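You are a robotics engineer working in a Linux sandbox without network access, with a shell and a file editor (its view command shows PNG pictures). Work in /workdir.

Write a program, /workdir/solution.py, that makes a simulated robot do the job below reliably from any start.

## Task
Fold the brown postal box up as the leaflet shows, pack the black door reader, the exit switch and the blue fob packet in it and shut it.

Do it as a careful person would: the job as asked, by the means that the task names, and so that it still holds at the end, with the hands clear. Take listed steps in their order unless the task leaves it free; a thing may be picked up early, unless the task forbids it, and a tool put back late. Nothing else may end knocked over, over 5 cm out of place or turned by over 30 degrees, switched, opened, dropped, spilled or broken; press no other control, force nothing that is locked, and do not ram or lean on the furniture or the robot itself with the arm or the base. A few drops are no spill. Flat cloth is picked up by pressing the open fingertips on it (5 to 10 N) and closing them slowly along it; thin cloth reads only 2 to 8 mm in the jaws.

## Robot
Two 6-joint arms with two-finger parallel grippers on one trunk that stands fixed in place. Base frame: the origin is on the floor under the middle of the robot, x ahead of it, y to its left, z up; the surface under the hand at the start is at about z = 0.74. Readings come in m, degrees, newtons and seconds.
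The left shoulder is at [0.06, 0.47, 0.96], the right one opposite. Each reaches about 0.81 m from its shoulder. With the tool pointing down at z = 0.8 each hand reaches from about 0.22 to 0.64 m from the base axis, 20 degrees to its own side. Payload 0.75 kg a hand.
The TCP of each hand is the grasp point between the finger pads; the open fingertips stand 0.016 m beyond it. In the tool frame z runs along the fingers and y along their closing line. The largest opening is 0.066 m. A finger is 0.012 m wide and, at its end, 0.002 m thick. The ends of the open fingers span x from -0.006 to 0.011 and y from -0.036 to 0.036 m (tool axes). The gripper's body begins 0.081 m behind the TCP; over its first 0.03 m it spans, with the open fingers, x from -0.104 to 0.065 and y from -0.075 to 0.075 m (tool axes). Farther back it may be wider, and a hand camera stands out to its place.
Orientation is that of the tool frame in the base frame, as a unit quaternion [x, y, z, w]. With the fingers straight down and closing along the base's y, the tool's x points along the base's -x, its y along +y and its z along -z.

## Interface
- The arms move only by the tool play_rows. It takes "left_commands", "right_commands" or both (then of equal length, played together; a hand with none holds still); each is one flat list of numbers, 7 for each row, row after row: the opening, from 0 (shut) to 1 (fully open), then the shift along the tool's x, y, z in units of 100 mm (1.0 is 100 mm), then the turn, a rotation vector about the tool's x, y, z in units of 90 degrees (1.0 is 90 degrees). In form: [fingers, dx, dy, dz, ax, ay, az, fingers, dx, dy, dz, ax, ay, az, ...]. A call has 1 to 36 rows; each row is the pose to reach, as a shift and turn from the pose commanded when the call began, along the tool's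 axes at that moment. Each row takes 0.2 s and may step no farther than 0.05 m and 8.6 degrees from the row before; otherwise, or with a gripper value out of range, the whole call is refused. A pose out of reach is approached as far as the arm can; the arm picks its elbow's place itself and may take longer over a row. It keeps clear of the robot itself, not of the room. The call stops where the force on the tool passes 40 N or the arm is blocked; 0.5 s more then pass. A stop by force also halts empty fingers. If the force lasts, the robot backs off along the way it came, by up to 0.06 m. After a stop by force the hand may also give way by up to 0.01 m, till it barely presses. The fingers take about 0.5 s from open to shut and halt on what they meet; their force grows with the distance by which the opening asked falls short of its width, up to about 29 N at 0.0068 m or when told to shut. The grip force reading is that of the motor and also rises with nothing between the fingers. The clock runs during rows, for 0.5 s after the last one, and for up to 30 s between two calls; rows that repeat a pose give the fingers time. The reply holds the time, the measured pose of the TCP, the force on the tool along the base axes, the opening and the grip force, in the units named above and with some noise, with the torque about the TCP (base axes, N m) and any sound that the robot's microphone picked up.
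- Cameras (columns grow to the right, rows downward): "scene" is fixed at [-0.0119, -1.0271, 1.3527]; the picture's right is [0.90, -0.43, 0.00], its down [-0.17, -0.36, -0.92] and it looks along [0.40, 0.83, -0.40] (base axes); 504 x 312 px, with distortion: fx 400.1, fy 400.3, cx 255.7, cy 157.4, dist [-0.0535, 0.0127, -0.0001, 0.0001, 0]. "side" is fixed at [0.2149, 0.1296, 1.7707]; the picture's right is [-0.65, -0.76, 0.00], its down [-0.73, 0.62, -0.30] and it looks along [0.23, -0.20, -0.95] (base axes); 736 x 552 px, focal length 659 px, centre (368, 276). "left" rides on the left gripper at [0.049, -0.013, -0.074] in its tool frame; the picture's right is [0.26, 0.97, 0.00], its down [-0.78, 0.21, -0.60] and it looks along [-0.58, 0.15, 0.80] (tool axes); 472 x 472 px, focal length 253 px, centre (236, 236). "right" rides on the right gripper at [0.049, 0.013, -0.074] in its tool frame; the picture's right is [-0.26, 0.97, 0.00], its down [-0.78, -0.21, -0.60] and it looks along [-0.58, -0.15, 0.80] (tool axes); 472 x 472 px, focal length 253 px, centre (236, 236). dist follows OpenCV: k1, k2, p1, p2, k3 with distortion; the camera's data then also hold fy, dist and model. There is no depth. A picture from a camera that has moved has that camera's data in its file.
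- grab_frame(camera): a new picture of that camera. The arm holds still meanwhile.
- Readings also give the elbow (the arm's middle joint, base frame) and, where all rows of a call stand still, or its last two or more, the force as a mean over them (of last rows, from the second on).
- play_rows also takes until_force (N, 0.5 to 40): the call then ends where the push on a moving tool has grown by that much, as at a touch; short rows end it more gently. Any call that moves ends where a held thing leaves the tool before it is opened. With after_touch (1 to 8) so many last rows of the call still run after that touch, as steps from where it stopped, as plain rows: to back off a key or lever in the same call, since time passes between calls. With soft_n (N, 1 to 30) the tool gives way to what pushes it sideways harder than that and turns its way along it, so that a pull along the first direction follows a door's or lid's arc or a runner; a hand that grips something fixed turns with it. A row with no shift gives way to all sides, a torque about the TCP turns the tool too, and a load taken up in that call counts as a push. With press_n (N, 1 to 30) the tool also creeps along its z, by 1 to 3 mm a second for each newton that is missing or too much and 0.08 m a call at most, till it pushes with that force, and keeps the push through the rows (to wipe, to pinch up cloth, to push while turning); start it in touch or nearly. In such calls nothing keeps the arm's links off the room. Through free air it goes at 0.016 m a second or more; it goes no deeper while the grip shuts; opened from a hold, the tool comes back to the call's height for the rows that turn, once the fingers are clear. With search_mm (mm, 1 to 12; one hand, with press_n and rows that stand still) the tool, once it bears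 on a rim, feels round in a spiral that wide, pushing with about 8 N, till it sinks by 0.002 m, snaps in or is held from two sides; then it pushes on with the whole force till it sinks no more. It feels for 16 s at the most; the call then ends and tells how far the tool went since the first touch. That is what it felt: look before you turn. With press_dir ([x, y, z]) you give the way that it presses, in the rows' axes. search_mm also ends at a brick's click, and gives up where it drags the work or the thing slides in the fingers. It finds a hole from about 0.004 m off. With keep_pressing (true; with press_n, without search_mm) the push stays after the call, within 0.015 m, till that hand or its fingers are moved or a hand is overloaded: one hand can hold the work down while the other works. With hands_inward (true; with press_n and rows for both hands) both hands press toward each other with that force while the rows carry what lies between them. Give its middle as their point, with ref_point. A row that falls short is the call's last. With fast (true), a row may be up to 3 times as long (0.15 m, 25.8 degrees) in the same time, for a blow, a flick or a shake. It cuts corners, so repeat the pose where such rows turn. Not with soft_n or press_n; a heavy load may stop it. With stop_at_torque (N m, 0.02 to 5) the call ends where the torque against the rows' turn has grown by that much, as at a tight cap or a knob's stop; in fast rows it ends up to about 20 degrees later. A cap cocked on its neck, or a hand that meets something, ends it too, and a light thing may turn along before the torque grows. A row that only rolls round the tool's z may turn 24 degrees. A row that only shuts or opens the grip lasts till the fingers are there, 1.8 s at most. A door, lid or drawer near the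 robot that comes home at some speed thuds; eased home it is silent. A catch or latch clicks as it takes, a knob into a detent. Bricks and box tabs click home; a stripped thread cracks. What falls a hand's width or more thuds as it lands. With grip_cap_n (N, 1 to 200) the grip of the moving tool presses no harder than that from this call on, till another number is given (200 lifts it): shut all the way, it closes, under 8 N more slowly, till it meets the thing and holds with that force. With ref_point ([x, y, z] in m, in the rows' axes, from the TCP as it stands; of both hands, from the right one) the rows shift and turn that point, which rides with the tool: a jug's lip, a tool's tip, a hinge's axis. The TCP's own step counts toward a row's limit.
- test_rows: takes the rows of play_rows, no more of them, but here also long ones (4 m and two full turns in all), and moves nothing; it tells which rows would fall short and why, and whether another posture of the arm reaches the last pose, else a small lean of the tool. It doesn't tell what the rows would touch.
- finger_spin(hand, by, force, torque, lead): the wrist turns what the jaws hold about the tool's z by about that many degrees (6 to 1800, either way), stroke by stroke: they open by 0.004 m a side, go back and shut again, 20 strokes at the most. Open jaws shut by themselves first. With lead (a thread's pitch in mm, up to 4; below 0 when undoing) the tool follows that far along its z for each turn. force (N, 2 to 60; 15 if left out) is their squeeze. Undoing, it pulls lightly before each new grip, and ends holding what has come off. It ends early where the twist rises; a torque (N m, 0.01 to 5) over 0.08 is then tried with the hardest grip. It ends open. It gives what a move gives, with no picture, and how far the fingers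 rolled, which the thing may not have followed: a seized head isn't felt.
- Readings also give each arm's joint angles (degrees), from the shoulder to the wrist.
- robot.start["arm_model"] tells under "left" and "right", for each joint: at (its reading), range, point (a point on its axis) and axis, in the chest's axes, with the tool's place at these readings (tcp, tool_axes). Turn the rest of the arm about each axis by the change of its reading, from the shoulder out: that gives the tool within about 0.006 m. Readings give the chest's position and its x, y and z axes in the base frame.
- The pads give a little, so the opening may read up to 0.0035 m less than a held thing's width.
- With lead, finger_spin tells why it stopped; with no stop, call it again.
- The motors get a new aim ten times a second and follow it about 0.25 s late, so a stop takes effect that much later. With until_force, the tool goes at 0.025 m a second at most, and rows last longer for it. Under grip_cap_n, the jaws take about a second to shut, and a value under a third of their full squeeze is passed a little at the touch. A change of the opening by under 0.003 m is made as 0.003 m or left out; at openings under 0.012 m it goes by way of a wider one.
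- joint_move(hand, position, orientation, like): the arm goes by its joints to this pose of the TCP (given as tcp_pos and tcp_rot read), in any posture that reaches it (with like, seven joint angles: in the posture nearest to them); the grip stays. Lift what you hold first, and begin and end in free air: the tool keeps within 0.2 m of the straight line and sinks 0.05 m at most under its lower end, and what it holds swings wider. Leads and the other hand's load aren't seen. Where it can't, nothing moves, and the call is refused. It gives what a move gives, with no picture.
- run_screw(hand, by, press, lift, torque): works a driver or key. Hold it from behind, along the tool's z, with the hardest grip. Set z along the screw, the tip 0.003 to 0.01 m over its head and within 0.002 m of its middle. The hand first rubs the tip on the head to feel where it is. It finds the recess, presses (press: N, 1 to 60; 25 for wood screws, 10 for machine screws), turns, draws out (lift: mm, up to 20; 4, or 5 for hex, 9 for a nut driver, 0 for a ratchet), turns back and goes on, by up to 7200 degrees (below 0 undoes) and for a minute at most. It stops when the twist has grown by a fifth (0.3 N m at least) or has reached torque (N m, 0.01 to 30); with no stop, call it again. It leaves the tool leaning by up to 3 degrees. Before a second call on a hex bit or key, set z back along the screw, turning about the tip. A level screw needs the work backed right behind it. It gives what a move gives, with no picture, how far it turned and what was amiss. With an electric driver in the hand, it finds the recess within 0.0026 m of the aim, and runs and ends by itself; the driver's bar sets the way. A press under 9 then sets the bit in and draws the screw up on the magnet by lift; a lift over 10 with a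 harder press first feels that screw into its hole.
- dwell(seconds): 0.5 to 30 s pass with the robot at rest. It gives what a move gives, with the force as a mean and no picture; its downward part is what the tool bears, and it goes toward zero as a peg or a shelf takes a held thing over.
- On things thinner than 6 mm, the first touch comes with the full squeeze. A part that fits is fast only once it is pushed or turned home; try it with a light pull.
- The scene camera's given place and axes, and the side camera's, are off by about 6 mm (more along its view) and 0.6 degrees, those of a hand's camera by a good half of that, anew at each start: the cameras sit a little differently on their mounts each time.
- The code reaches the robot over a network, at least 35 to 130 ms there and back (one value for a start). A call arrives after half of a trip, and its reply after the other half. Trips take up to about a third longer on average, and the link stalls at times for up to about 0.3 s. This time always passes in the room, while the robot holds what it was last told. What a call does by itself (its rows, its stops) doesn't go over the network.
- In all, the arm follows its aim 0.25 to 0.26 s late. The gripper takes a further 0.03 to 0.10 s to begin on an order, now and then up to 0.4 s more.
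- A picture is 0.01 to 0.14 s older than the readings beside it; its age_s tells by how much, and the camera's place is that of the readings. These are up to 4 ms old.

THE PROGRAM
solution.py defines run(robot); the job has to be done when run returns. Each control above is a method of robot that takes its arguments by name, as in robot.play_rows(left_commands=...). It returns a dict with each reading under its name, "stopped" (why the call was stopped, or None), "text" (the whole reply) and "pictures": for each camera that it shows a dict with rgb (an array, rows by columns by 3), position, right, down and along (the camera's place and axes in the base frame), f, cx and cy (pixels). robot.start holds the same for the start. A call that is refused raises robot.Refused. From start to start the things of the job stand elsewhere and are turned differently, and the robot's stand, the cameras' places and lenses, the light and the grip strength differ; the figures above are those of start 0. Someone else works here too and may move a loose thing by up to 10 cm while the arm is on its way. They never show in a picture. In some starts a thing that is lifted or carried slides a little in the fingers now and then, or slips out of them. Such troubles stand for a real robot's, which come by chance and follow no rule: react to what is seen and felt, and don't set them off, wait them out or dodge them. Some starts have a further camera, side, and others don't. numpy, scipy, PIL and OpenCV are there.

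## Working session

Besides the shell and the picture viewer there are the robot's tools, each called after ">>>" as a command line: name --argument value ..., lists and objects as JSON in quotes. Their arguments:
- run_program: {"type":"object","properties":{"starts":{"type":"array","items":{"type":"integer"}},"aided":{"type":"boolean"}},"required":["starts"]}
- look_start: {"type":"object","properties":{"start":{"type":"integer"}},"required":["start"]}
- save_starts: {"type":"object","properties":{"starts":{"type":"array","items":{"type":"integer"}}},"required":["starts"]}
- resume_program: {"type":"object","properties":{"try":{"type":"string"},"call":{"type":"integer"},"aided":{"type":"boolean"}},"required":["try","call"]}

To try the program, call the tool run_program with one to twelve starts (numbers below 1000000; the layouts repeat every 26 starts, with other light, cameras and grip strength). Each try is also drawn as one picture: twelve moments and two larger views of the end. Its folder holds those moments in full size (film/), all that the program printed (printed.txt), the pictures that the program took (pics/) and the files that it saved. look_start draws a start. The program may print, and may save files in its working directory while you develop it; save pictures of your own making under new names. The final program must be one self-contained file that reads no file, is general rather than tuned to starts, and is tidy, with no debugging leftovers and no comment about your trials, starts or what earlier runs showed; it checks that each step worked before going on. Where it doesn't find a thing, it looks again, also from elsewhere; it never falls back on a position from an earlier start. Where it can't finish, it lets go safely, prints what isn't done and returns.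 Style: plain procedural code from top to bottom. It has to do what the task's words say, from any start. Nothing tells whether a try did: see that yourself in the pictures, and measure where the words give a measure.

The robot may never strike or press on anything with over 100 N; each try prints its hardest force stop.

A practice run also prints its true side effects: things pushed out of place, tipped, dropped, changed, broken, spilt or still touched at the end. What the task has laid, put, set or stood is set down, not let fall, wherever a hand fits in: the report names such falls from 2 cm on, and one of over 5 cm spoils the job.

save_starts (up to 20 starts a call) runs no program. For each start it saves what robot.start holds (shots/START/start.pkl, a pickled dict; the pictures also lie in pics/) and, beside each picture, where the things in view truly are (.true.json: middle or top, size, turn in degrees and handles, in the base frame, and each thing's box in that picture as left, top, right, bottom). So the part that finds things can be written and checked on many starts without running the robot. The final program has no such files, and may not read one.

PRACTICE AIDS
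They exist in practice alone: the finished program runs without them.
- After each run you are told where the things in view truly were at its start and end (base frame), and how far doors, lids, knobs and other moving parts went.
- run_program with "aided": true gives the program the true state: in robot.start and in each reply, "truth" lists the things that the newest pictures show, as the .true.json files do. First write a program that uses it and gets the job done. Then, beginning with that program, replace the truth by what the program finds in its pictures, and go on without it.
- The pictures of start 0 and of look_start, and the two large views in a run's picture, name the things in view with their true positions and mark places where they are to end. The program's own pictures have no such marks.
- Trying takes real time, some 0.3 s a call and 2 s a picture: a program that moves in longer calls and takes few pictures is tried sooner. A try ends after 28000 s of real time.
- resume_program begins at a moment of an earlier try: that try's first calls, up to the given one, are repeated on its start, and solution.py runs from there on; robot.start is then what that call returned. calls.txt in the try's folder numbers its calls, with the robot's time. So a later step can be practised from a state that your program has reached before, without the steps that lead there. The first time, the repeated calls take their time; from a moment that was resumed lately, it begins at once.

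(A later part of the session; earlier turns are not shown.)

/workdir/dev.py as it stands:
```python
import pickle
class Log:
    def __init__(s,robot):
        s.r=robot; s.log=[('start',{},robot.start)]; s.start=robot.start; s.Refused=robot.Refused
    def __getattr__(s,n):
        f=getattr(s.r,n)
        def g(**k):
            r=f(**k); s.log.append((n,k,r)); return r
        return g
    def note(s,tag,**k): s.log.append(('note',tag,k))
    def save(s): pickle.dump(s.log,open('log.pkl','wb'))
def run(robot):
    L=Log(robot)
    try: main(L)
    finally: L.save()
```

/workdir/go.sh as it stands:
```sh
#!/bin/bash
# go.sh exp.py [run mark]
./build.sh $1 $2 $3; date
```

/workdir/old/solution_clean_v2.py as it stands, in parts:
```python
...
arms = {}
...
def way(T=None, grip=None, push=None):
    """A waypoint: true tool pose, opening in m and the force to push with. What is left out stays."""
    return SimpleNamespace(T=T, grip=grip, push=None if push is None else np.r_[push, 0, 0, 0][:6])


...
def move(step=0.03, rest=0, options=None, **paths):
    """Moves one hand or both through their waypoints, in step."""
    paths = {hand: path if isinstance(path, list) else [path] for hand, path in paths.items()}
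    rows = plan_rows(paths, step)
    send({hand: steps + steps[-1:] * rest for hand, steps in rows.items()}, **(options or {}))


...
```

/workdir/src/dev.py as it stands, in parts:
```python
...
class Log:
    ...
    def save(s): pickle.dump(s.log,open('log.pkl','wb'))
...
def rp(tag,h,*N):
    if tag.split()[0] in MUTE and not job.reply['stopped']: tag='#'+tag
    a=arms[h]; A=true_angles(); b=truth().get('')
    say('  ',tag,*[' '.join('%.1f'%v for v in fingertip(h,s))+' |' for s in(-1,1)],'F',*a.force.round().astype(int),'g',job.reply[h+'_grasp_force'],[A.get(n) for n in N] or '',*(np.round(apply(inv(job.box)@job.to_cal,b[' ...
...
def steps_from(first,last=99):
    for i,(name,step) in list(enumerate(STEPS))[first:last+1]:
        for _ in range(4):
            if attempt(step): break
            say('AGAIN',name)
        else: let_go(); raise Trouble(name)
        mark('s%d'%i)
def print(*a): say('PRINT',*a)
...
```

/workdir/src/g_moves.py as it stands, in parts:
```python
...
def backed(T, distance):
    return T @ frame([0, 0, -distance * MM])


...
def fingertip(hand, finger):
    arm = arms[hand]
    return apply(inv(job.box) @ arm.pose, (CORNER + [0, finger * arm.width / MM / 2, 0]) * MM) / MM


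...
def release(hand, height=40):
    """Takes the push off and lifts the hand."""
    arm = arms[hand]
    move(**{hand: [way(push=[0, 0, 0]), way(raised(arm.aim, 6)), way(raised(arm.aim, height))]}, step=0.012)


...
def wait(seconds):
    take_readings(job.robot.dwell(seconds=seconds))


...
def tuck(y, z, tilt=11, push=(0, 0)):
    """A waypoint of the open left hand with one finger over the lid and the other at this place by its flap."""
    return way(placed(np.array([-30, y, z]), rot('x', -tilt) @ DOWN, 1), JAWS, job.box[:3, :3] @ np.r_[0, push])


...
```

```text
truly, at the end (base frame, m): brown postal box middle [0.374, 0.06, 0.741], turned 179.0 degrees; black door reader middle [0.374, 0.016, 0.752], turned 179.0 degrees; brown postal box inside top [0.374, 0.058, 0.743], turned 179.0 degrees; exit switch middle [0.404, 0.084, 0.752], turned -92.0 degrees; blue fob packet middle [0.342, 0.082, 0.751], turned -92.0 degrees; order board middle [0.432, -0.36, 0.744], turned -91.0 degrees; brown postal box wall top middle [0.376, 0.138, 0.789], turned to 90.7 degrees (shut 90.0, open 0.0); brown postal box right front ear middle [0.314, 0.14, 0.766], turned to 89.6 degrees (shut 90.0, open 0.0); brown postal box front wall middle [0.376, 0.142, 0.766], turned to 89.4 degrees (shut 90.0, open 0.0); brown postal box lid flap middle [0.376, 0.13, 0.778], turned to 89.2 degrees (shut 90.0, open 0.0); brown postal box inner wall middle [0.376, 0.135, 0.766], turned to 88.5 degrees (shut 90.0, open 0.0); brown postal box left front ear middle [0.439, 0.137, 0.766], turned to 89.6 degrees (shut 90.0, open 0.0); brown postal box lid middle [0.374, 0.052, 0.794], turned to 89.7 degrees (shut 90.0, open 0.0); brown postal box right lid wing middle [0.288, 0.059, 0.775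], turned to 90.7 degrees (shut 90.0, open 0.0); brown postal box right side middle [0.283, 0.062, 0.766], turned to 89.9 degrees (shut 90.0, open 0.0); brown postal box back wall middle [0.372, -0.023, 0.766], turned to 87.1 degrees (shut 90.0, open 0.0)
truly, parts that move: brown postal box lid flap turns from 90 (shut) to 0 (open) degrees: 0 at the start, 0 to 129.7 on the way, 89.2 at the end; brown postal box right back ear turns from 90 (shut) to 0 (open) degrees: 0 at the start, -70.5 to 153.4 on the way, 89.6 at the end; brown postal box right side turns from 90 (shut) to 0 (open) degrees: 0 at the start, 0 to 158.3 on the way, 89.9 at the end; brown postal box back wall turns from 90 (shut) to 0 (open) degrees: -0 at the start, -0.1 to 90.5 on the way, 87.1 at the end; brown postal box right lid wing turns from 90 (shut) to 0 (open) degrees: 0 at the start, 0 to 161.2 on the way, 90.7 at the end; brown postal box right front ear turns from 90 (shut) to 0 (open) degrees: -0 at the start, -70.5 to 153.9 on the way, 89.6 at the end; brown postal box lid turns from 90 (shut) to 0 (open) degrees: 0 at the start, -0.9 to 89.9 on the way, 89.7 at the end; brown postal box front wall turns from 90 (shut) to 0 (open) degrees: -0 at the start, -0.3 to 90.1 on the way, 89.4 at the end
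This has not worked: raise the lid's wings and flap
The box is folded, packed and shut.

start 241: the program ran to its end; ended at 1022 s after 493 calls; force stops 0; side effects: none; picture: runs/092_start241/film.png
truly, at the start (base frame, m): brown postal box middle [0.35, 0.1, 0.741], turned -180.0 degrees; black door reader middle [0.453, -0.353, 0.757], turned -92.0 degrees; brown postal box inside top [0.35, 0.098, 0.743], turned -180.0 degrees; exit switch middle [0.368, -0.351, 0.757], turned -92.0 degrees; blue fob packet middle [0.285, -0.348, 0.756], turned -92.0 degrees; brown postal box right back ear middle [0.235, -0.006, 0.741], turned to 0.0 degrees (shut 90.0, open 0.0); order board middle [0.363, -0.351, 0.744], turned -92.0 degrees; brown postal box back wall middle [0.35, -0.006, 0.741], turned to -0.0 degrees (shut 90.0, open 0.0); brown postal box right side middle [0.234, 0.1, 0.741], turned to 0.0 degrees (shut 90.0, open 0.0); brown postal box right lid wing middle [0.245, -0.11, 0.741], turned to 0.0 degrees (shut 90.0, open 0.0); brown postal box lid middle [0.35, -0.107, 0.741], turned to 0.0 degrees (shut 90.0, open 0.0); brown postal box right front ear middle [0.234, 0.207, 0.741], turned to -0.0 degrees (shut 90.0, open 0.0); brown postal box front wall middle [0.35, 0.205, 0.741], turned to -0.0 degrees (shut 90.0, open 0.0); brown postal box left back ear middle [0.465, -0.006, 0.741], turned to 0.0 degrees (shut 90.0, open 0.0); brown postal box left side middle [0.466, 0.1, 0.741], turned to 0.0 degrees (shut 90.0, open 0.0); brown postal box lid flap middle [0.35, -0.203, 0.741], turned to 0.0 degrees (shut 90.0, open 0.0)
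truly, at the end (base frame, m): brown postal box middle [0.372, 0.057, 0.741], turned 179.0 degrees; black door reader middle [0.371, 0.013, 0.752], turned 178.0 degrees; exit switch middle [0.4, 0.081, 0.752], turned -91.0 degrees; blue fob packet middle [0.341, 0.084, 0.751], turned -91.0 degrees; order board middle [0.363, -0.35, 0.744], turned -92.0 degrees; brown postal box wall top middle [0.373, 0.135, 0.789], turned to 91.7 degrees (shut 90.0, open 0.0); brown postal box right front ear middle [0.311, 0.136, 0.766], turned to 89.6 degrees (shut 90.0, open 0.0); brown postal box front wall middle [0.374, 0.138, 0.766], turned to 89.4 degrees (shut 90.0, open 0.0); brown postal box lid flap middle [0.373, 0.127, 0.771], turned to 87.4 degrees (shut 90.0, open 0.0); brown postal box inner wall middle [0.373, 0.131, 0.766], turned to 87.4 degrees (shut 90.0, open 0.0); brown postal box left front ear middle [0.436, 0.134, 0.766], turned to 89.6 degrees (shut 90.0, open 0.0); brown postal box lid middle [0.372, 0.049, 0.79], turned to 92.1 degrees (shut 90.0, open 0.0); brown postal box right lid wing middle [0.285, 0.054, 0.772], turned to 90.2 degrees (shut 90.0, open 0.0); brown postal box right side middle [0.281, 0.058, 0.766], turned to 90.0 degrees (shut 90.0, open 0.0); brown postal box back wall middle [0.371, -0.026, 0.766], turned to 87.3 degrees (shut 90.0, open 0.0); brown postal box left lid wing middle [0.458, 0.051, 0.772], turned to 93.9 degrees (shut 90.0, open 0.0)
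truly, parts that move: brown postal box right back ear turns from 90 (shut) to 0 (open) degrees: 0 at the start, -72.2 to 154.3 on the way, 89.4 at the end; brown postal box back wall turns from 90 (shut) to 0 (open) degrees: -0 at the start, -0.5 to 90.5 on the way, 87.3 at the end; brown postal box right side turns from 90 (shut) to 0 (open) degrees: 0 at the start, 0 to 158.8 on the way, 90 at the end; brown postal box right lid wing turns from 90 (shut) to 0 (open) degrees: 0 at the start, 0 to 161.1 on the way, 90.2 at the end; brown postal box lid turns from 90 (shut) to 0 (open) degrees: 0 at the start, -0.8 to 92.2 on the way, 92.1 at the end; brown postal box right front ear turns from 90 (shut) to 0 (open) degrees: -0 at the start, -72.2 to 151.3 on the way, 89.6 at the end; brown postal box front wall turns from 90 (shut) to 0 (open) degrees: -0 at the start, -0.4 to 90.5 on the way, 89.4 at the end; brown postal box left back ear turns from 90 (shut) to 0 (open) degrees: 0 at the start, -74.5 to 151.7 on the way, 89.4 at the end
The box is folded, packed and shut.

start 242: the program ran to its end; ended at 1203 s after 569 calls; force stops 0; side effects: none; picture: runs/092_start242/film.png
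truly, at the start (base frame, m): brown postal box middle [0.35, 0.05, 0.741], turned -180.0 degrees; black door reader middle [0.425, -0.371, 0.757], turned -84.0 degrees; brown postal box inside top [0.35, 0.048, 0.743], turned -180.0 degrees; exit switch middle [0.341, -0.38, 0.757], turned -84.0 degrees; blue fob packet middle [0.258, -0.389, 0.756], turned -84.0 degrees; brown postal box right back ear middle [0.235, -0.056, 0.741], turned to 0.0 degrees (shut 90.0, open 0.0); brown postal box back wall middle [0.35, -0.056, 0.741], turned to -0.0 degrees (shut 90.0, open 0.0); brown postal box right side middle [0.234, 0.05, 0.741], turned to 0.0 degrees (shut 90.0, open 0.0); brown postal box right lid wing middle [0.245, -0.16, 0.741], turned to 0.0 degrees (shut 90.0, open 0.0); brown postal box lid middle [0.35, -0.157, 0.741], turned to 0.0 degrees (shut 90.0, open 0.0); brown postal box left back ear middle [0.465, -0.056, 0.741], turned to 0.0 degrees (shut 90.0, open 0.0); brown postal box right front ear middle [0.234, 0.157, 0.741], turned to -0.0 degrees (shut 90.0, open 0.0); brown postal box front wall middle [0.35, 0.155, 0.741], turned to -0.0 degrees (shut 90.0, open 0.0); brown postal box left side middle [0.466, 0.05, 0.741], turned to 0.0 degrees (shut 90.0, open 0.0); brown postal box left lid wing middle [0.455, -0.16, 0.741], turned to 0.0 degrees (shut 90.0, open 0.0); brown postal box wall top middle [0.35, 0.183, 0.741], turned to -0.0 degrees (shut 90.0, open 0.0)
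truly, at the end (base frame, m): brown postal box middle [0.377, 0.06, 0.741], turned 180.0 degrees; black door reader middle [0.384, 0.015, 0.752], turned 179.0 degrees; brown postal box inside top [0.377, 0.059, 0.743], turned 180.0 degrees; exit switch middle [0.408, 0.086, 0.752], turned -91.0 degrees; blue fob packet middle [0.349, 0.086, 0.751], turned -91.0 degrees; order board middle [0.336, -0.381, 0.744], turned -84.0 degrees; brown postal box wall top middle [0.377, 0.139, 0.79], turned to 89.0 degrees (shut 90.0, open 0.0); brown postal box right front ear middle [0.315, 0.139, 0.765], turned to 89.6 degrees (shut 90.0, open 0.0); brown postal box front wall middle [0.377, 0.142, 0.766], turned to 89.4 degrees (shut 90.0, open 0.0); brown postal box lid flap middle [0.377, 0.131, 0.771], turned to 87.4 degrees (shut 90.0, open 0.0); brown postal box inner wall middle [0.377, 0.135, 0.766], turned to 90.2 degrees (shut 90.0, open 0.0); brown postal box left front ear middle [0.439, 0.138, 0.766], turned to 89.6 degrees (shut 90.0, open 0.0); brown postal box lid middle [0.377, 0.053, 0.79], turned to 92.2 degrees (shut 90.0, open 0.0); brown postal box right lid wing middle [0.29, 0.057, 0.772], turned to 90.7 degrees (shut 90.0, open 0.0); brown postal box right side middle [0.285, 0.061, 0.766], turned to 90.4 degrees (shut 90.0, open 0.0); brown postal box back wall middle [0.376, -0.022, 0.766], turned to 87.3 degrees (shut 90.0, open 0.0)
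truly, parts that move: brown postal box right back ear turns from 90 (shut) to 0 (open) degrees: 0 at the start, -71.2 to 151 on the way, 89.4 at the end; brown postal box back wall turns from 90 (shut) to 0 (open) degrees: -0 at the start, -0.6 to 90.5 on the way, 87.3 at the end; brown postal box right side turns from 90 (shut) to 0 (open) degrees: 0 at the start, 0 to 158.5 on the way, 90.4 at the end; brown postal box right lid wing turns from 90 (shut) to 0 (open) degrees: 0 at the start, 0 to 161.2 on the way, 90.7 at the end; brown postal box lid turns from 90 (shut) to 0 (open) degrees: 0 at the start, -0.9 to 92.2 on the way, 92.2 at the end; brown postal box left back ear turns from 90 (shut) to 0 (open) degrees: 0 at the start, -74.7 to 150.8 on the way, 89.4 at the end; brown postal box right front ear turns from 90 (shut) to 0 (open) degrees: -0 at the start, -71.2 to 152.8 on the way, 89.6 at the end; brown postal box front wall turns from 90 (shut) to 0 (open) degrees: -0 at the start, -0.5 to 90.5 on the way, 89.4 at the end
This has not worked: raise the lid's wings and flap
The box is folded, packed and shut.

start 243: the program ran to its end; ended at 1087 s after 526 calls; force stops 0; side effects: none; picture: runs/092_start243/film.png
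truly, at the start (base frame, m): brown postal box middle [0.4, 0.15, 0.741], turned -180.0 degrees; black door reader middle [0.469, -0.346, 0.757], turned -106.0 degrees; brown postal box inside top [0.4, 0.148, 0.743], turned -180.0 degrees; exit switch middle [0.387, -0.323, 0.757], turned -106.0 degrees; blue fob packet middle [0.307, -0.301, 0.756], turned -106.0 degrees; brown postal box back wall middle [0.4, 0.044, 0.741], turned to -0.0 degrees (shut 90.0, open 0.0); order board middle [0.382, -0.322, 0.744], turned -106.0 degrees; brown postal box right back ear middle [0.285, 0.044, 0.741], turned to 0.0 degrees (shut 90.0, open 0.0); brown postal box right side middle [0.284, 0.15, 0.741], turned to 0.0 degrees (shut 90.0, open 0.0); brown postal box lid flap middle [0.4, -0.153, 0.741], turned to 0.0 degrees (shut 90.0, open 0.0); brown postal box lid middle [0.4, -0.057, 0.741], turned to 0.0 degrees (shut 90.0, open 0.0); brown postal box right lid wing middle [0.295, -0.06, 0.741], turned to 0.0 degrees (shut 90.0, open 0.0); brown postal box left back ear middle [0.515, 0.044, 0.741], turned to 0.0 degrees (shut 90.0, open 0.0); brown postal box left side middle [0.516, 0.15, 0.741], turned to 0.0 degrees (shut 90.0, open 0.0); brown postal box left lid wing middle [0.505, -0.06, 0.741], turned to 0.0 degrees (shut 90.0, open 0.0); brown postal box front wall middle [0.4, 0.255, 0.741], turned to -0.0 degrees (shut 90.0, open 0.0)
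truly, at the end (base frame, m): brown postal box middle [0.374, 0.058, 0.741], turned 178.0 degrees; black door reader middle [0.373, 0.012, 0.752], turned 179.0 degrees; brown postal box inside top [0.374, 0.056, 0.743], turned 178.0 degrees; exit switch middle [0.405, 0.079, 0.752], turned -92.0 degrees; blue fob packet middle [0.341, 0.083, 0.751], turned -92.0 degrees; order board middle [0.382, -0.322, 0.744], turned -106.0 degrees; brown postal box wall top middle [0.376, 0.137, 0.789], turned to 91.6 degrees (shut 90.0, open 0.0); brown postal box right front ear middle [0.314, 0.138, 0.766], turned to 89.6 degrees (shut 90.0, open 0.0); brown postal box front wall middle [0.376, 0.14, 0.766], turned to 89.4 degrees (shut 90.0, open 0.0); brown postal box lid flap middle [0.376, 0.128, 0.777], turned to 89.0 degrees (shut 90.0, open 0.0); brown postal box inner wall middle [0.376, 0.133, 0.766], turned to 87.6 degrees (shut 90.0, open 0.0); brown postal box left front ear middle [0.438, 0.135, 0.766], turned to 89.6 degrees (shut 90.0, open 0.0); brown postal box lid middle [0.373, 0.051, 0.793], turned to 90.0 degrees (shut 90.0, open 0.0); brown postal box right lid wing middle [0.287, 0.057, 0.775], turned to 90.4 degrees (shut 90.0, open 0.0); brown postal box right side middle [0.282, 0.061, 0.766], turned to 89.9 degrees (shut 90.0, open 0.0); brown postal box back wall middle [0.371, -0.025, 0.766], turned to 87.1 degrees (shut 90.0, open 0.0)
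truly, parts that move: brown postal box back wall turns from 90 (shut) to 0 (open) degrees: -0 at the start, -0.4 to 90.5 on the way, 87.1 at the end; brown postal box right back ear turns from 90 (shut) to 0 (open) degrees: 0 at the start, -69.1 to 153.3 on the way, 89.4 at the end; brown postal box right side turns from 90 (shut) to 0 (open) degrees: 0 at the start, 0 to 157.8 on the way, 89.9 at the end; brown postal box lid flap turns from 90 (shut) to 0 (open) degrees: 0 at the start, 0 to 130.9 on the way, 89 at the end; brown postal box lid turns from 90 (shut) to 0 (open) degrees: 0 at the start, -0.8 to 90.2 on the way, 90 at the end; brown postal box right lid wing turns from 90 (shut) to 0 (open) degrees: 0 at the start, 0 to 162.1 on the way, 90.4 at the end; brown postal box left back ear turns from 90 (shut) to 0 (open) degrees: 0 at the start, -73.8 to 151.4 on the way, 89.4 at the end; brown postal box left side turns from 90 (shut) to 0 (open) degrees: 0 at the start, 0 to 159.4 on the way, 89.9 at the end
This has not worked: raise the lid's wings and flap
The box is folded, packed and shut.

start 244: the program ran to its end; ended at 1044 s after 510 calls; force stops 0; side effects: none; picture: runs/092_start244/film.png
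truly, at the start (base frame, m): brown postal box middle [0.45, 0.15, 0.741], turned -180.0 degrees; black door reader middle [0.536, -0.307, 0.757], turned -96.0 degrees; brown postal box inside top [0.45, 0.148, 0.743], turned -180.0 degrees; exit switch middle [0.452, -0.298, 0.757], turned -96.0 degrees; blue fob packet middle [0.369, -0.289, 0.756], turned -96.0 degrees; brown postal box lid flap middle [0.45, -0.153, 0.741], turned to 0.0 degrees (shut 90.0, open 0.0); order board middle [0.447, -0.297, 0.744], turned -96.0 degrees; brown postal box right lid wing middle [0.345, -0.06, 0.741], turned to 0.0 degrees (shut 90.0, open 0.0); brown postal box lid middle [0.45, -0.057, 0.741], turned to 0.0 degrees (shut 90.0, open 0.0); brown postal box right back ear middle [0.335, 0.044, 0.741], turned to 0.0 degrees (shut 90.0, open 0.0); brown postal box right side middle [0.334, 0.15, 0.741], turned to 0.0 degrees (shut 90.0, open 0.0); brown postal box left lid wing middle [0.555, -0.06, 0.741], turned to 0.0 degrees (shut 90.0, open 0.0); brown postal box back wall middle [0.45, 0.044, 0.741], turned to -0.0 degrees (shut 90.0, open 0.0); brown postal box right front ear middle [0.334, 0.257, 0.741], turned to -0.0 degrees (shut 90.0, open 0.0); brown postal box front wall middle [0.45, 0.255, 0.741], turned to -0.0 degrees (shut 90.0, open 0.0); brown postal box left back ear middle [0.565, 0.044, 0.741], turned to 0.0 degrees (shut 90.0, open 0.0)
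truly, at the end (base frame, m): brown postal box middle [0.373, 0.063, 0.741], turned 179.0 degrees; black door reader middle [0.373, 0.019, 0.752], turned 180.0 degrees; exit switch middle [0.4, 0.087, 0.752], turned -91.0 degrees; blue fob packet middle [0.339, 0.084, 0.751], turned -91.0 degrees; order board middle [0.447, -0.297, 0.744], turned -96.0 degrees; brown postal box wall top middle [0.374, 0.142, 0.789], turned to 92.1 degrees (shut 90.0, open 0.0); brown postal box right front ear middle [0.311, 0.142, 0.766], turned to 89.6 degrees (shut 90.0, open 0.0); brown postal box front wall middle [0.374, 0.145, 0.766], turned to 89.4 degrees (shut 90.0, open 0.0); brown postal box lid flap middle [0.373, 0.133, 0.775], turned to 88.4 degrees (shut 90.0, open 0.0); brown postal box inner wall middle [0.373, 0.138, 0.766], turned to 87.1 degrees (shut 90.0, open 0.0); brown postal box left front ear middle [0.436, 0.141, 0.765], turned to 89.6 degrees (shut 90.0, open 0.0); brown postal box lid middle [0.372, 0.056, 0.792], turned to 90.9 degrees (shut 90.0, open 0.0); brown postal box right lid wing middle [0.286, 0.061, 0.774], turned to 90.7 degrees (shut 90.0, open 0.0); brown postal box right side middle [0.281, 0.064, 0.766], turned to 90.0 degrees (shut 90.0, open 0.0); brown postal box back wall middle [0.372, -0.02, 0.766], turned to 87.2 degrees (shut 90.0, open 0.0); brown postal box right back ear middle [0.307, -0.014, 0.765], turned to 89.7 degrees (shut 90.0, open 0.0)
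truly, parts that move: brown postal box lid flap turns from 90 (shut) to 0 (open) degrees: 0 at the start, 0 to 127.4 on the way, 88.4 at the end; brown postal box right lid wing turns from 90 (shut) to 0 (open) degrees: 0 at the start, 0 to 162.5 on the way, 90.7 at the end; brown postal box lid turns from 90 (shut) to 0 (open) degrees: 0 at the start, -0.9 to 90.9 on the way, 90.9 at the end; brown postal box right back ear turns from 90 (shut) to 0 (open) degrees: 0 at the start, -70.1 to 154.5 on the way, 89.7 at the end; brown postal box right side turns from 90 (shut) to 0 (open) degrees: 0 at the start, 0 to 158.2 on the way, 90 at the end; brown postal box left lid wing turns from 90 (shut) to 0 (open) degrees: 0 at the start, 0 to 160.6 on the way, 94.5 at the end; brown postal box back wall turns from 90 (shut) to 0 (open) degrees: -0 at the start, -0.2 to 90.5 on the way, 87.2 at the end; brown postal box right front ear turns from 90 (shut) to 0 (open) degrees: -0 at the start, -70.2 to 153.2 on the way, 89.6 at the end
The box is folded, packed and shut.

start 245: the program ran to its end; ended at 1131 s after 544 calls; force stops 0; side effects: none; picture: runs/092_start245/film.png
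truly, at the start (base frame, m): brown postal box middle [0.395, 0.096, 0.741], turned 180.0 degrees; black door reader middle [0.488, -0.347, 0.757], turned -89.0 degrees; brown postal box inside top [0.395, 0.094, 0.743], turned 180.0 degrees; exit switch middle [0.403, -0.348, 0.757], turned -89.0 degrees; blue fob packet middle [0.32, -0.349, 0.756], turned -89.0 degrees; order board middle [0.398, -0.348, 0.744], turned -89.0 degrees; brown postal box right back ear middle [0.279, -0.009, 0.741], turned to 0.0 degrees (shut 90.0, open 0.0); brown postal box right side middle [0.28, 0.096, 0.741], turned to 0.0 degrees (shut 90.0, open 0.0); brown postal box back wall middle [0.395, -0.01, 0.741], turned to -0.0 degrees (shut 90.0, open 0.0); brown postal box right lid wing middle [0.289, -0.113, 0.741], turned to 0.0 degrees (shut 90.0, open 0.0); brown postal box lid flap middle [0.394, -0.207, 0.741], turned to 0.0 degrees (shut 90.0, open 0.0); brown postal box right front ear middle [0.281, 0.204, 0.741], turned to -0.0 degrees (shut 90.0, open 0.0); brown postal box lid middle [0.394, -0.111, 0.741], turned to 0.0 degrees (shut 90.0, open 0.0); brown postal box front wall middle [0.396, 0.201, 0.741], turned to -0.0 degrees (shut 90.0, open 0.0); brown postal box wall top middle [0.396, 0.229, 0.741], turned to -0.0 degrees (shut 90.0, open 0.0); brown postal box left back ear middle [0.51, -0.01, 0.741], turned to 0.0 degrees (shut 90.0, open 0.0)
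truly, at the end (base frame, m): brown postal box middle [0.383, 0.055, 0.741], turned -180.0 degrees; black door reader middle [0.386, 0.012, 0.752], turned -179.0 degrees; brown postal box inside top [0.383, 0.053, 0.743], turned -180.0 degrees; exit switch middle [0.415, 0.081, 0.752], turned -90.0 degrees; blue fob packet middle [0.352, 0.081, 0.751], turned -89.0 degrees; order board middle [0.399, -0.348, 0.744], turned -89.0 degrees; brown postal box wall top middle [0.382, 0.134, 0.79], turned to 90.3 degrees (shut 90.0, open 0.0); brown postal box right front ear middle [0.32, 0.133, 0.765], turned to 89.6 degrees (shut 90.0, open 0.0); brown postal box front wall middle [0.382, 0.137, 0.766], turned to 89.4 degrees (shut 90.0, open 0.0); brown postal box lid flap middle [0.382, 0.125, 0.772], turned to 87.5 degrees (shut 90.0, open 0.0); brown postal box inner wall middle [0.382, 0.13, 0.766], turned to 88.8 degrees (shut 90.0, open 0.0); brown postal box left front ear middle [0.445, 0.134, 0.766], turned to 89.6 degrees (shut 90.0, open 0.0); brown postal box lid middle [0.383, 0.048, 0.79], turned to 92.0 degrees (shut 90.0, open 0.0); brown postal box right lid wing middle [0.296, 0.051, 0.772], turned to 90.9 degrees (shut 90.0, open 0.0); brown postal box right side middle [0.291, 0.055, 0.766], turned to 90.0 degrees (shut 90.0, open 0.0); brown postal box back wall middle [0.383, -0.028, 0.766], turned to 87.3 degrees (shut 90.0, open 0.0)
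truly, parts that move: brown postal box right back ear turns from 90 (shut) to 0 (open) degrees: 0 at the start, -69 to 152.3 on the way, 89.7 at the end; brown postal box right side turns from 90 (shut) to 0 (open) degrees: 0 at the start, 0 to 157.8 on the way, 90 at the end; brown postal box back wall turns from 90 (shut) to 0 (open) degrees: -0 at the start, -0.6 to 90.5 on the way, 87.3 at the end; brown postal box right lid wing turns from 90 (shut) to 0 (open) degrees: 0 at the start, 0 to 158.9 on the way, 90.9 at the end; brown postal box lid flap turns from 90 (shut) to 0 (open) degrees: 0 at the start, 0 to 129.3 on the way, 87.5 at the end; brown postal box right front ear turns from 90 (shut) to 0 (open) degrees: -0 at the start, -69.1 to 154.4 on the way, 89.6 at the end; brown postal box lid turns from 90 (shut) to 0 (open) degrees: 0 at the start, -0.9 to 92 on the way, 92 at the end; brown postal box front wall turns from 90 (shut) to 0 (open) degrees: -0 at the start, -0.4 to 90.1 on the way, 89.4 at the end
The box is folded, packed and shut.

start 246: the program ran to its end; ended at 1192 s after 569 calls; force stops 0; side effects: none; picture: runs/092_start246/film.png
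truly, at the start (base frame, m): brown postal box middle [0.5, 0.2, 0.741], turned -180.0 degrees; black door reader middle [0.564, -0.238, 0.757], turned -72.0 degrees; brown postal box inside top [0.5, 0.198, 0.743], turned -180.0 degrees; exit switch middle [0.483, -0.263, 0.757], turned -72.0 degrees; blue fob packet middle [0.403, -0.288, 0.756], turned -72.0 degrees; brown postal box right side middle [0.384, 0.2, 0.741], turned to 0.0 degrees (shut 90.0, open 0.0); brown postal box right back ear middle [0.385, 0.094, 0.741], turned to 0.0 degrees (shut 90.0, open 0.0); brown postal box right front ear middle [0.384, 0.307, 0.741], turned to -0.0 degrees (shut 90.0, open 0.0); brown postal box back wall middle [0.5, 0.094, 0.741], turned to -0.0 degrees (shut 90.0, open 0.0); brown postal box front wall middle [0.5, 0.305, 0.741], turned to -0.0 degrees (shut 90.0, open 0.0); brown postal box right lid wing middle [0.395, -0.01, 0.741], turned to 0.0 degrees (shut 90.0, open 0.0); brown postal box wall top middle [0.5, 0.333, 0.741], turned to -0.0 degrees (shut 90.0, open 0.0); brown postal box inner wall middle [0.5, 0.36, 0.741], turned to 0.0 degrees (shut 90.0, open 0.0); brown postal box lid middle [0.5, -0.007, 0.741], turned to 0.0 degrees (shut 90.0, open 0.0); brown postal box left side middle [0.616, 0.2, 0.741], turned to 0.0 degrees (shut 90.0, open 0.0); brown postal box lid flap middle [0.5, -0.103, 0.741], turned to 0.0 degrees (shut 90.0, open 0.0)
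truly, at the end (base frame, m): brown postal box middle [0.374, 0.055, 0.741], turned 179.0 degrees; black door reader middle [0.379, 0.01, 0.752], turned 179.0 degrees; brown postal box inside top [0.374, 0.053, 0.743], turned 179.0 degrees; exit switch middle [0.404, 0.079, 0.752], turned -91.0 degrees; blue fob packet middle [0.342, 0.078, 0.751], turned -91.0 degrees; order board middle [0.478, -0.265, 0.744], turned -72.0 degrees; brown postal box wall top middle [0.375, 0.133, 0.79], turned to 87.1 degrees (shut 90.0, open 0.0); brown postal box front wall middle [0.375, 0.137, 0.766], turned to 89.4 degrees (shut 90.0, open 0.0); brown postal box right front ear middle [0.313, 0.134, 0.765], turned to 89.6 degrees (shut 90.0, open 0.0); brown postal box lid flap middle [0.375, 0.125, 0.775], turned to 88.4 degrees (shut 90.0, open 0.0); brown postal box inner wall middle [0.375, 0.13, 0.766], turned to 92.0 degrees (shut 90.0, open 0.0); brown postal box left front ear middle [0.437, 0.133, 0.765], turned to 89.6 degrees (shut 90.0, open 0.0); brown postal box lid middle [0.374, 0.048, 0.792], turned to 90.8 degrees (shut 90.0, open 0.0); brown postal box right lid wing middle [0.287, 0.052, 0.774], turned to 90.0 degrees (shut 90.0, open 0.0); brown postal box right side middle [0.282, 0.056, 0.766], turned to 90.1 degrees (shut 90.0, open 0.0); brown postal box back wall middle [0.373, -0.028, 0.766], turned to 87.2 degrees (shut 90.0, open 0.0)
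truly, parts that move: brown postal box right side turns from 90 (shut) to 0 (open) degrees: 0 at the start, -0.1 to 157.5 on the way, 90.1 at the end; brown postal box right back ear turns from 90 (shut) to 0 (open) degrees: 0 at the start, -68 to 153.8 on the way, 89.5 at the end; brown postal box right front ear turns from 90 (shut) to 0 (open) degrees: -0 at the start, -68.1 to 156.2 on the way, 89.6 at the end; brown postal box back wall turns from 90 (shut) to 0 (open) degrees: -0 at the start, -0.1 to 90.5 on the way, 87.2 at the end; brown postal box front wall turns from 90 (shut) to 0 (open) degrees: -0 at the start, -0.4 to 90.6 on the way, 89.4 at the end; brown postal box right lid wing turns from 90 (shut) to 0 (open) degrees: 0 at the start, 0 to 167.5 on the way, 90 at the end; brown postal box wall top turns from 90 (shut) to 0 (open) degrees: -0 at the start, -0.8 to 96.1 on the way, 87.1 at the end; brown postal box inner wall turns from 90 (shut) to 0 (open) degrees: 0 at the start, 0 to 109.2 on the way, 92 at the end
The box is folded, packed and shut.
```

```bash
cd /workdir; for d in runs/092_*; do echo "$d: $(tr '\n' '|' < $d/printed.txt)"; done; grep -c -i -E "thud|stopped" runs/092_*/calls.txt | tr '\n' ' '; cmp solution.py old/solution_clean_v2.py && echo same
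```

```text
runs/092_start235: The box is folded, packed and shut.|
runs/092_start236: The box is folded, packed and shut.|
runs/092_start237: The box is folded, packed and shut.|
runs/092_start238: The box is folded, packed and shut.|
runs/092_start239: The box is folded, packed and shut.|
runs/092_start240: This has not worked: raise the lid's wings and flap|The box is folded, packed and shut.|
runs/092_start241: The box is folded, packed and shut.|
runs/092_start242: This has not worked: raise the lid's wings and flap|The box is folded, packed and shut.|
runs/092_start243: This has not worked: raise the lid's wings and flap|The box is folded, packed and shut.|
runs/092_start244: The box is folded, packed and shut.|
runs/092_start245: The box is folded, packed and shut.|
runs/092_start246: The box is folded, packed and shut.|
runs/092_start235/calls.txt:0 runs/092_start236/calls.txt:0 runs/092_start237/calls.txt:0 runs/092_start238/calls.txt:0 runs/092_start239/calls.txt:0 runs/092_start240/calls.txt:0 runs/092_start241/calls.txt:0 runs/092_start242/calls.txt:0 runs/092_start243/calls.txt:0 runs/092_start244/calls.txt:0 runs/092_start245/calls.txt:0 runs/092_start246/calls.txt:0 same
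```

View /workdir/runs/092_start240/film.png

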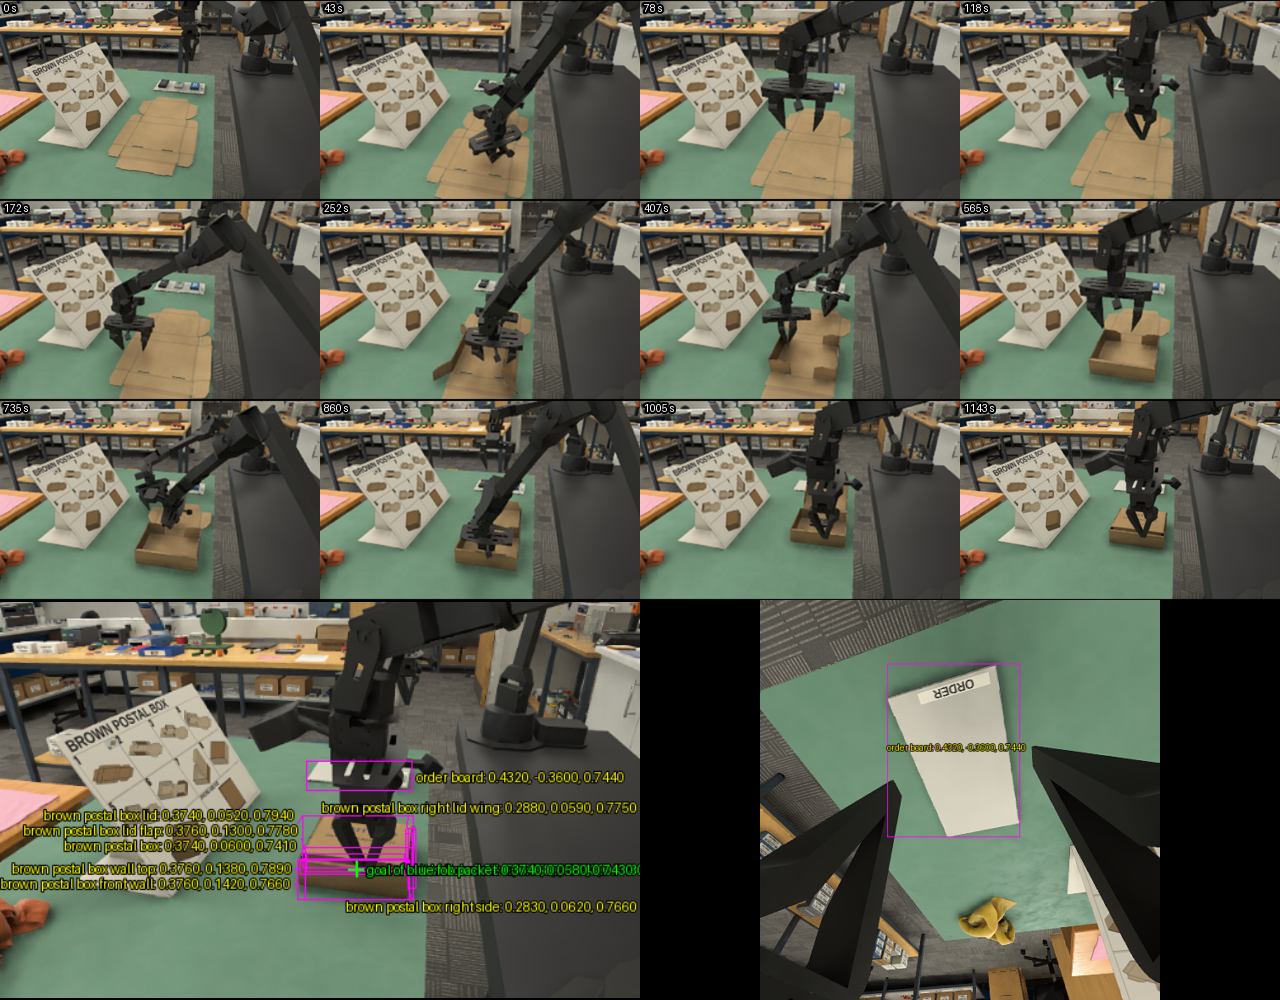

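```bash
cd /workdir && sed -n '/^def backstop/,$p' src/g_moves.py; ls runs/092_start240/film | tail -4; grep -h -E "pressed|tucked" runs/091_*/out.txt | cut -c1-150
```

```text
def backstop(distance):
    """A waypoint of the shut right hand at this distance behind the back wall."""
    return way(backed(placed(np.array([20, -86, 38]), rot('x', 45) @ DOWN, 0, 0), distance))


def swing_lid_over():
    """The right hand swings the lid over, and the left takes it on."""
    pin('left', -55, 77, rot('x', -40) @ DOWN, 13, 51)
    rp('pinned', 'left')
    get_behind_lid(0, 35)
    path = [behind_lid(back, job.angles['lid'], 0, 35) for back in np.linspace(job.angles['back wall'], 90, 8)]
    path += [behind_lid(90, lid, 0, 35) for lid in np.linspace(job.angles['lid'], 57, 10)[1:]]
    move(right=[way(T) for T in path], step=0.012)
    rp('over', 'right', 'back wall', 'lid', 'near wing', 'far wing', 'lid flap')
    job.angles.update({'back wall': 50, 'lid': 42})
    release('left', 8)
    move(left=[way(placed(np.array([-50, 125, 80]), rot('x', -35) @ DOWN, 1, 0)),
               way(placed(np.array([-40, 125, 160]), rot('x', -20) @ DOWN, 1, 0)), tuck(110, 160), tuck(85, 160)])
    move(left=[tuck(88, 130), tuck(98, 88, push=(0, -2))], step=0.008)
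    move(right=[way(backed(arms['right'].aim, 20)), backstop(50)])


def tuck_flap_in(height):
    """The right hand backs the box up while the left pushes the flap in at this height and lowers it behind the front wall."""
    move(right=backstop(8))
    settle('right', within=2 * MM, tries=2)
    move(right=[backstop(0), way(push=job.box[:3, :3] @ Y * 1.5)], step=0.004)
    for inward, height in ((68, height), (65, 64), (62, 64)):
        move(left=[tuck(84, height + 6, push=(-2, -2)), tuck(inward, height, push=(-3, -2))], step=0.004)
        settle('left', within=2.5 * MM, tries=2)
        for y, z, tilt in ((inward - 1, (height + 58) / 2, 11), (inward + 1, 59, 11), (70, 56, 10), (71, 56, 6)):
            rp('tuck', 'left', 'back wall', 'lid', 'near wing', 'far wing', 'lid flap')
            if arms['left'].force[2] < 10:
                move(left=tuck(y, z, tilt, (-3, -2)), step=0.004)
        rp('tucked', 'left', 'back wall', 'lid', 'near wing', 'far wing', 'lid flap')
        if arms['left'].force[2] < 10:
            move(left=tuck(88, 57, 6, (0, -1)), right=way(push=[0, 0, 0]), step=0.004)
            return
    raise Trouble('the flap does not go in')


def press_lid_home():
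    """Tells whether the lid went down level with the walls."""
    move(left=[tuck(92, 60, 0, (0, -2)), tuck(92, 54, 0, (0, -2))], step=0.004)
    for load in range(4, 17, 2):
        if fingertip('left', -1)[2] < 51 or arms['left'].force[2] > 18:
            break
        move(left=way(push=-load * Z))
    home = fingertip('left', -1)[2] < 57
    wait(8 if home else 0.5)
    rp('pressed', 'left', 'back wall', 'lid', 'near wing', 'far wing', 'lid flap')
    move(right=way(backed(arms['right'].aim, 60)))
    release('left', 60)
    return home
08_735s.png
09_860s.png
10_1005s.png
11_1143s.png
[598]    tucked -29.8 5.3 64.7 | -30.0 70.8 57.3 | F -3 5 3 g 0.2 [90.3, 80.2, 90.9, None, 102.7] -1 0 1  
[602]    pressed -29.2 30.4 48.1 | -29.8 96.3 48.8 | F 0 1 1 g 0.0 [90.5, 90.9, 90.9, None, 89.4] -1 5 1  
[537]    tucked -29.1 2.6 66.2 | -28.7 68.3 58.7 | F -3 4 4 g 0.1 [89.8, 80.1, 90.6, None, 106.2] 0 1 1  
[541]    pressed -28.5 28.8 49.5 | -28.6 94.9 49.9 | F 0 0 1 g 0.1 [90.3, 90.9, 90.6, None, 89.4] 1 4 1  
[649]    tucked -30.3 2.6 67.1 | -29.9 68.0 59.4 | F -4 6 6 g 0.3 [90.0, 79.6, 90.7, None, 108.1] -1 0 1  
[653]    pressed -29.1 29.6 48.0 | -29.2 95.5 48.9 | F 0 1 3 g 0.1 [90.2, 92.0, 90.7, None, 88.3] -1 2 1  
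[518]    tucked -29.7 2.4 66.4 | -29.6 68.0 58.8 | F -3 6 4 g 1.2 [90.5, 78.7, 91.1, None, 107.7] 0 0 1  
[523]    pressed -29.6 29.4 48.0 | -29.6 95.2 48.5 | F 1 -1 1 g 0.6 [90.4, 91.3, 91.1, None, 89.0] 0 1 1  
[514]    tucked -30.4 2.4 67.9 | -30.5 68.0 60.5 | F -4 5 6 g 0.4 [89.9, 77.5, 90.6, None, 110.5] -1 1 1  
[519]    pressed -30.3 31.3 47.6 | -31.1 97.3 48.5 | F 0 0 2 g 0.3 [90.5, 91.1, 90.6, None, 89.2] 0 7 1  
[571]    tucked -29.7 3.9 66.1 | -30.1 69.5 58.8 | F -2 4 3 g 1.2 [89.9, 79.1, 91.3, None, 102.4] -1 0 1  
[576]    pressed -30.8 30.4 47.6 | -31.0 96.2 48.2 | F 1 -1 1 g 0.5 [90.1, 91.1, 91.3, None, 89.1] -1 5 1  
[609]    tucked -30.1 3.5 65.7 | -29.9 68.9 58.3 | F -3 4 2 g 0.4 [90.5, 80.1, 90.5, None, 104.8] 1 -1 1  
[613]    pressed -29.6 31.1 48.0 | -30.1 96.8 48.8 | F 0 2 1 g 0.0 [89.9, 92.1, 90.5, None, 88.1] 2 2 1  
[501]    tucked -29.6 4.0 65.6 | -29.6 69.6 58.3 | F -2 5 4 g 0.0 [89.3, 80.1, 90.3, None, 101.8] 1 -1 1  
[505]    pressed -29.5 30.7 47.9 | -30.0 96.7 48.7 | F -1 0 1 g 0.2 [89.2, 91.9, 90.3, None, 88.2] 1 2 1  
[504]    tucked -29.4 3.3 67.2 | -29.1 68.8 59.6 | F -3 6 5 g 1.1 [89.9, 79.0, 90.5, None, 108.2] 0 0 1  
[508]    pressed -28.8 29.5 49.7 | -29.0 95.4 50.3 | F 0 2 2 g 0.0 [90.3, 90.6, 90.5, None, 89.7] 0 6 1  
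[545]    tucked -30.3 4.3 66.6 | -30.3 69.9 59.4 | F -3 4 3 g 0.1 [90.5, 78.6, 91.2, None, 101.0] 1 0 1  
[550]    pressed -30.7 31.2 47.9 | -30.9 97.2 48.5 | F 0 -1 2 g 0.3 [89.8, 91.5, 91.2, None, 88.7] 1 2 1  
[504]    tucked -29.3 3.1 66.8 | -29.3 68.6 59.5 | F -3 7 7 g 0.8 [89.5, 80.0, 90.6, None, 107.4] 0 1 1  
[509]    pressed -29.5 30.9 47.9 | -30.0 96.8 48.6 | F 0 -1 1 g 0.0 [90.5, 91.4, 90.6, None, 88.9] 0 4 1  
[517]    tucked -28.9 4.1 66.3 | -28.8 69.7 58.8 | F -2 4 3 g 0.1 [90.5, 78.4, 90.6, None, 105.4] 0 0 1  
[522]    pressed -29.3 31.4 47.5 | -29.3 97.4 48.2 | F 0 0 2 g 0.0 [90.3, 91.2, 90.6, None, 89.1] 0 4 1  
```

```bash
cd /workdir && ls runs/092_start240/pics | tail -4; python3 - <<'PY'
from PIL import Image
import glob
ims=[]
for s in (240,243,237):
    im=Image.open(sorted(glob.glob(f'runs/092_start{s}/pics/*left*.png'))[-1]).convert('RGB'); ims.append(im)
W=sum(i.width for i in ims); o=Image.new('RGB',(W,ims[0].height)); x=0
for i in ims: o.paste(i,(x,0)); x+=i.width
o.save('/tmp/ends.png'); print(o.size)
PY
sed -n '/^def tuck(/,/^def backstop/p;/^def release/,/^def /p;/^def fingertip/,/^def /p;/^def wait/,/^def /p' src/g_moves.py; cat x3.py | head -20; grep MARK runs/091_start231/out.txt | tail -3
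```

```text
569_left.json
569_left.png
599_left.json
599_left.png
(1416, 472)
def fingertip(hand, finger):
    arm = arms[hand]
    return apply(inv(job.box) @ arm.pose, (CORNER + [0, finger * arm.width / MM / 2, 0]) * MM) / MM


def wrench(T, *loads):
def release(hand, height=40):
    """Takes the push off and lifts the hand."""
    arm = arms[hand]
    move(**{hand: [way(push=[0, 0, 0]), way(raised(arm.aim, 6)), way(raised(arm.aim, height))]}, step=0.012)


def park(hand):
def wait(seconds):
    take_readings(job.robot.dwell(seconds=seconds))


def look_from(hand, T):
def tuck(y, z, tilt=11, push=(0, 0)):
    """A waypoint of the open left hand with one finger over the lid and the other at this place by its flap."""
    return way(placed(np.array([-30, y, z]), rot('x', -tilt) @ DOWN, 1), JAWS, job.box[:3, :3] @ np.r_[0, push])


def backstop(distance):
_send=send; _pack=pack; NOW=[None]
def pack(name):
    NOW[0]=name; return _pack(name)
def goods_now(tag):
    b=true_box()
    if b is None: b=job.box
    say(tag,[(abbr(n),(apply(inv(b),t['centre'])*1000).round().astype(int).tolist(),t['yaw'],t.get('tilt')) for n,t in truth().items() if n in GOODS])
def send(rows,**o):
    if job.carrying and NOW[0] in DROPS and 'right' in rows:
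        ks=[k for k,(T,g) in enumerate(rows['right']) if T[1,3]>DROPS[NOW[0]] and T[2,3]>0.85]
        if ks:
            k=ks[0]; del DROPS[NOW[0]]; say('SABOTAGE',NOW[0],rows['right'][k][0][:3,3]*1000)
            _send({'right':rows['right'][:k]+[(T,0.8) for T,g in rows['right'][k:k+3]]},**o)
            aim_at_reading(arms['right']); arms['right'].grip=0.8
            r=job.robot.grab_frame(camera='scene'); goods_now('landed'); return
    _send(rows,**o)
DROPS={'exit switch':-0.12,'fob packet':-0.09}
def main(robot):
    job.angles['base']=0
    MUTE.update(['tuck','tucked','over','pinned'])
[454] MARK s8 t=966
[480] MARK s9 t=1006
[515] MARK s10 t=1086
```

View /tmp/ends.png

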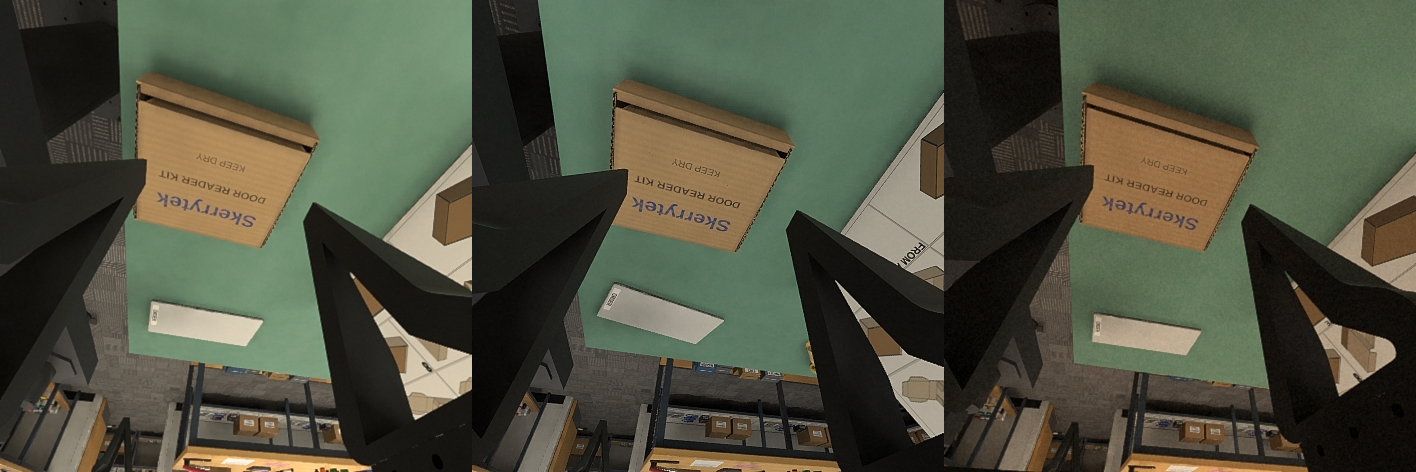

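```bash
cd /workdir && cat ed.py && python3 - <<'PY'
from ed import *
s=open('src/g_moves.py').read()
i=s.index('def press_lid_home():')
s=s[:i]+'''def press_lid():
    """Tells whether the lid went down level with the walls."""
    move(left=[tuck(92, 60, 0, (0, -2)), tuck(92, 54, 0, (0, -2))], step=0.004)
    for load in range(4, 17, 2):
        if fingertip('left', -1)[2] < 51 or arms['left'].force[2] > 18:
            break
        move(left=way(push=-load * Z))
    home = fingertip('left', -1)[2] < 57
    wait(8 if home else 0.5)
    rp('pressed', 'left', 'back wall', 'lid', 'near wing', 'far wing', 'lid flap')
    return home


def press_lid_home():
    """The lid rises a little when the back wall eases off the right hand, so it is pressed once more."""
    home = press_lid()
    move(right=way(backed(arms['right'].aim, 60)))
    if home:
        release('left', 15)
        rp('eased', 'left', 'back wall', 'lid', 'near wing', 'far wing', 'lid flap')
        home = press_lid()
    release('left', 60)
    return home
'''
open('src/g_moves.py','w').write(s)
PY
cat > x4.py <<'PY'
def main(robot):
    MUTE.update(['tuck','over','pinned'])
    steps_from(10)
PY
grep -n -A14 "def steps_from" src/dev.py; ./go.sh x4.py runs/091_start231 s9
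```

```text
def sub(f,old,new):
    f='/workdir/'+f; s=open(f).read(); assert s.count(old)==1,(f,old[:50],s.count(old)); open(f,'w').write(s.replace(old,new))
def cut(f,a,b,new):
    f='/workdir/'+f; s=open(f).read(); i=s.index(a); j=s.index(b,i) if b else len(s); open(f,'w').write(s[:i]+new+s[j:])
93:def steps_from(first,last=99):
94-    for i,(name,step) in list(enumerate(STEPS))[first:last+1]:
95-        for _ in range(4):
96-            if attempt(step): break
97-            say('AGAIN',name)
98-        else: let_go(); raise Trouble(name)
99-        mark('s%d'%i)
100-def print(*a): say('PRINT',*a)
101-def run(robot):
102-    L=Log(robot); job.robot=L
103-    try:
104-        if 'STATE' in globals(): restore(L)
105-        else: begin(L)
106-        main(L)
107-    except Exception:
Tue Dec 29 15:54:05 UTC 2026resume call 480
```

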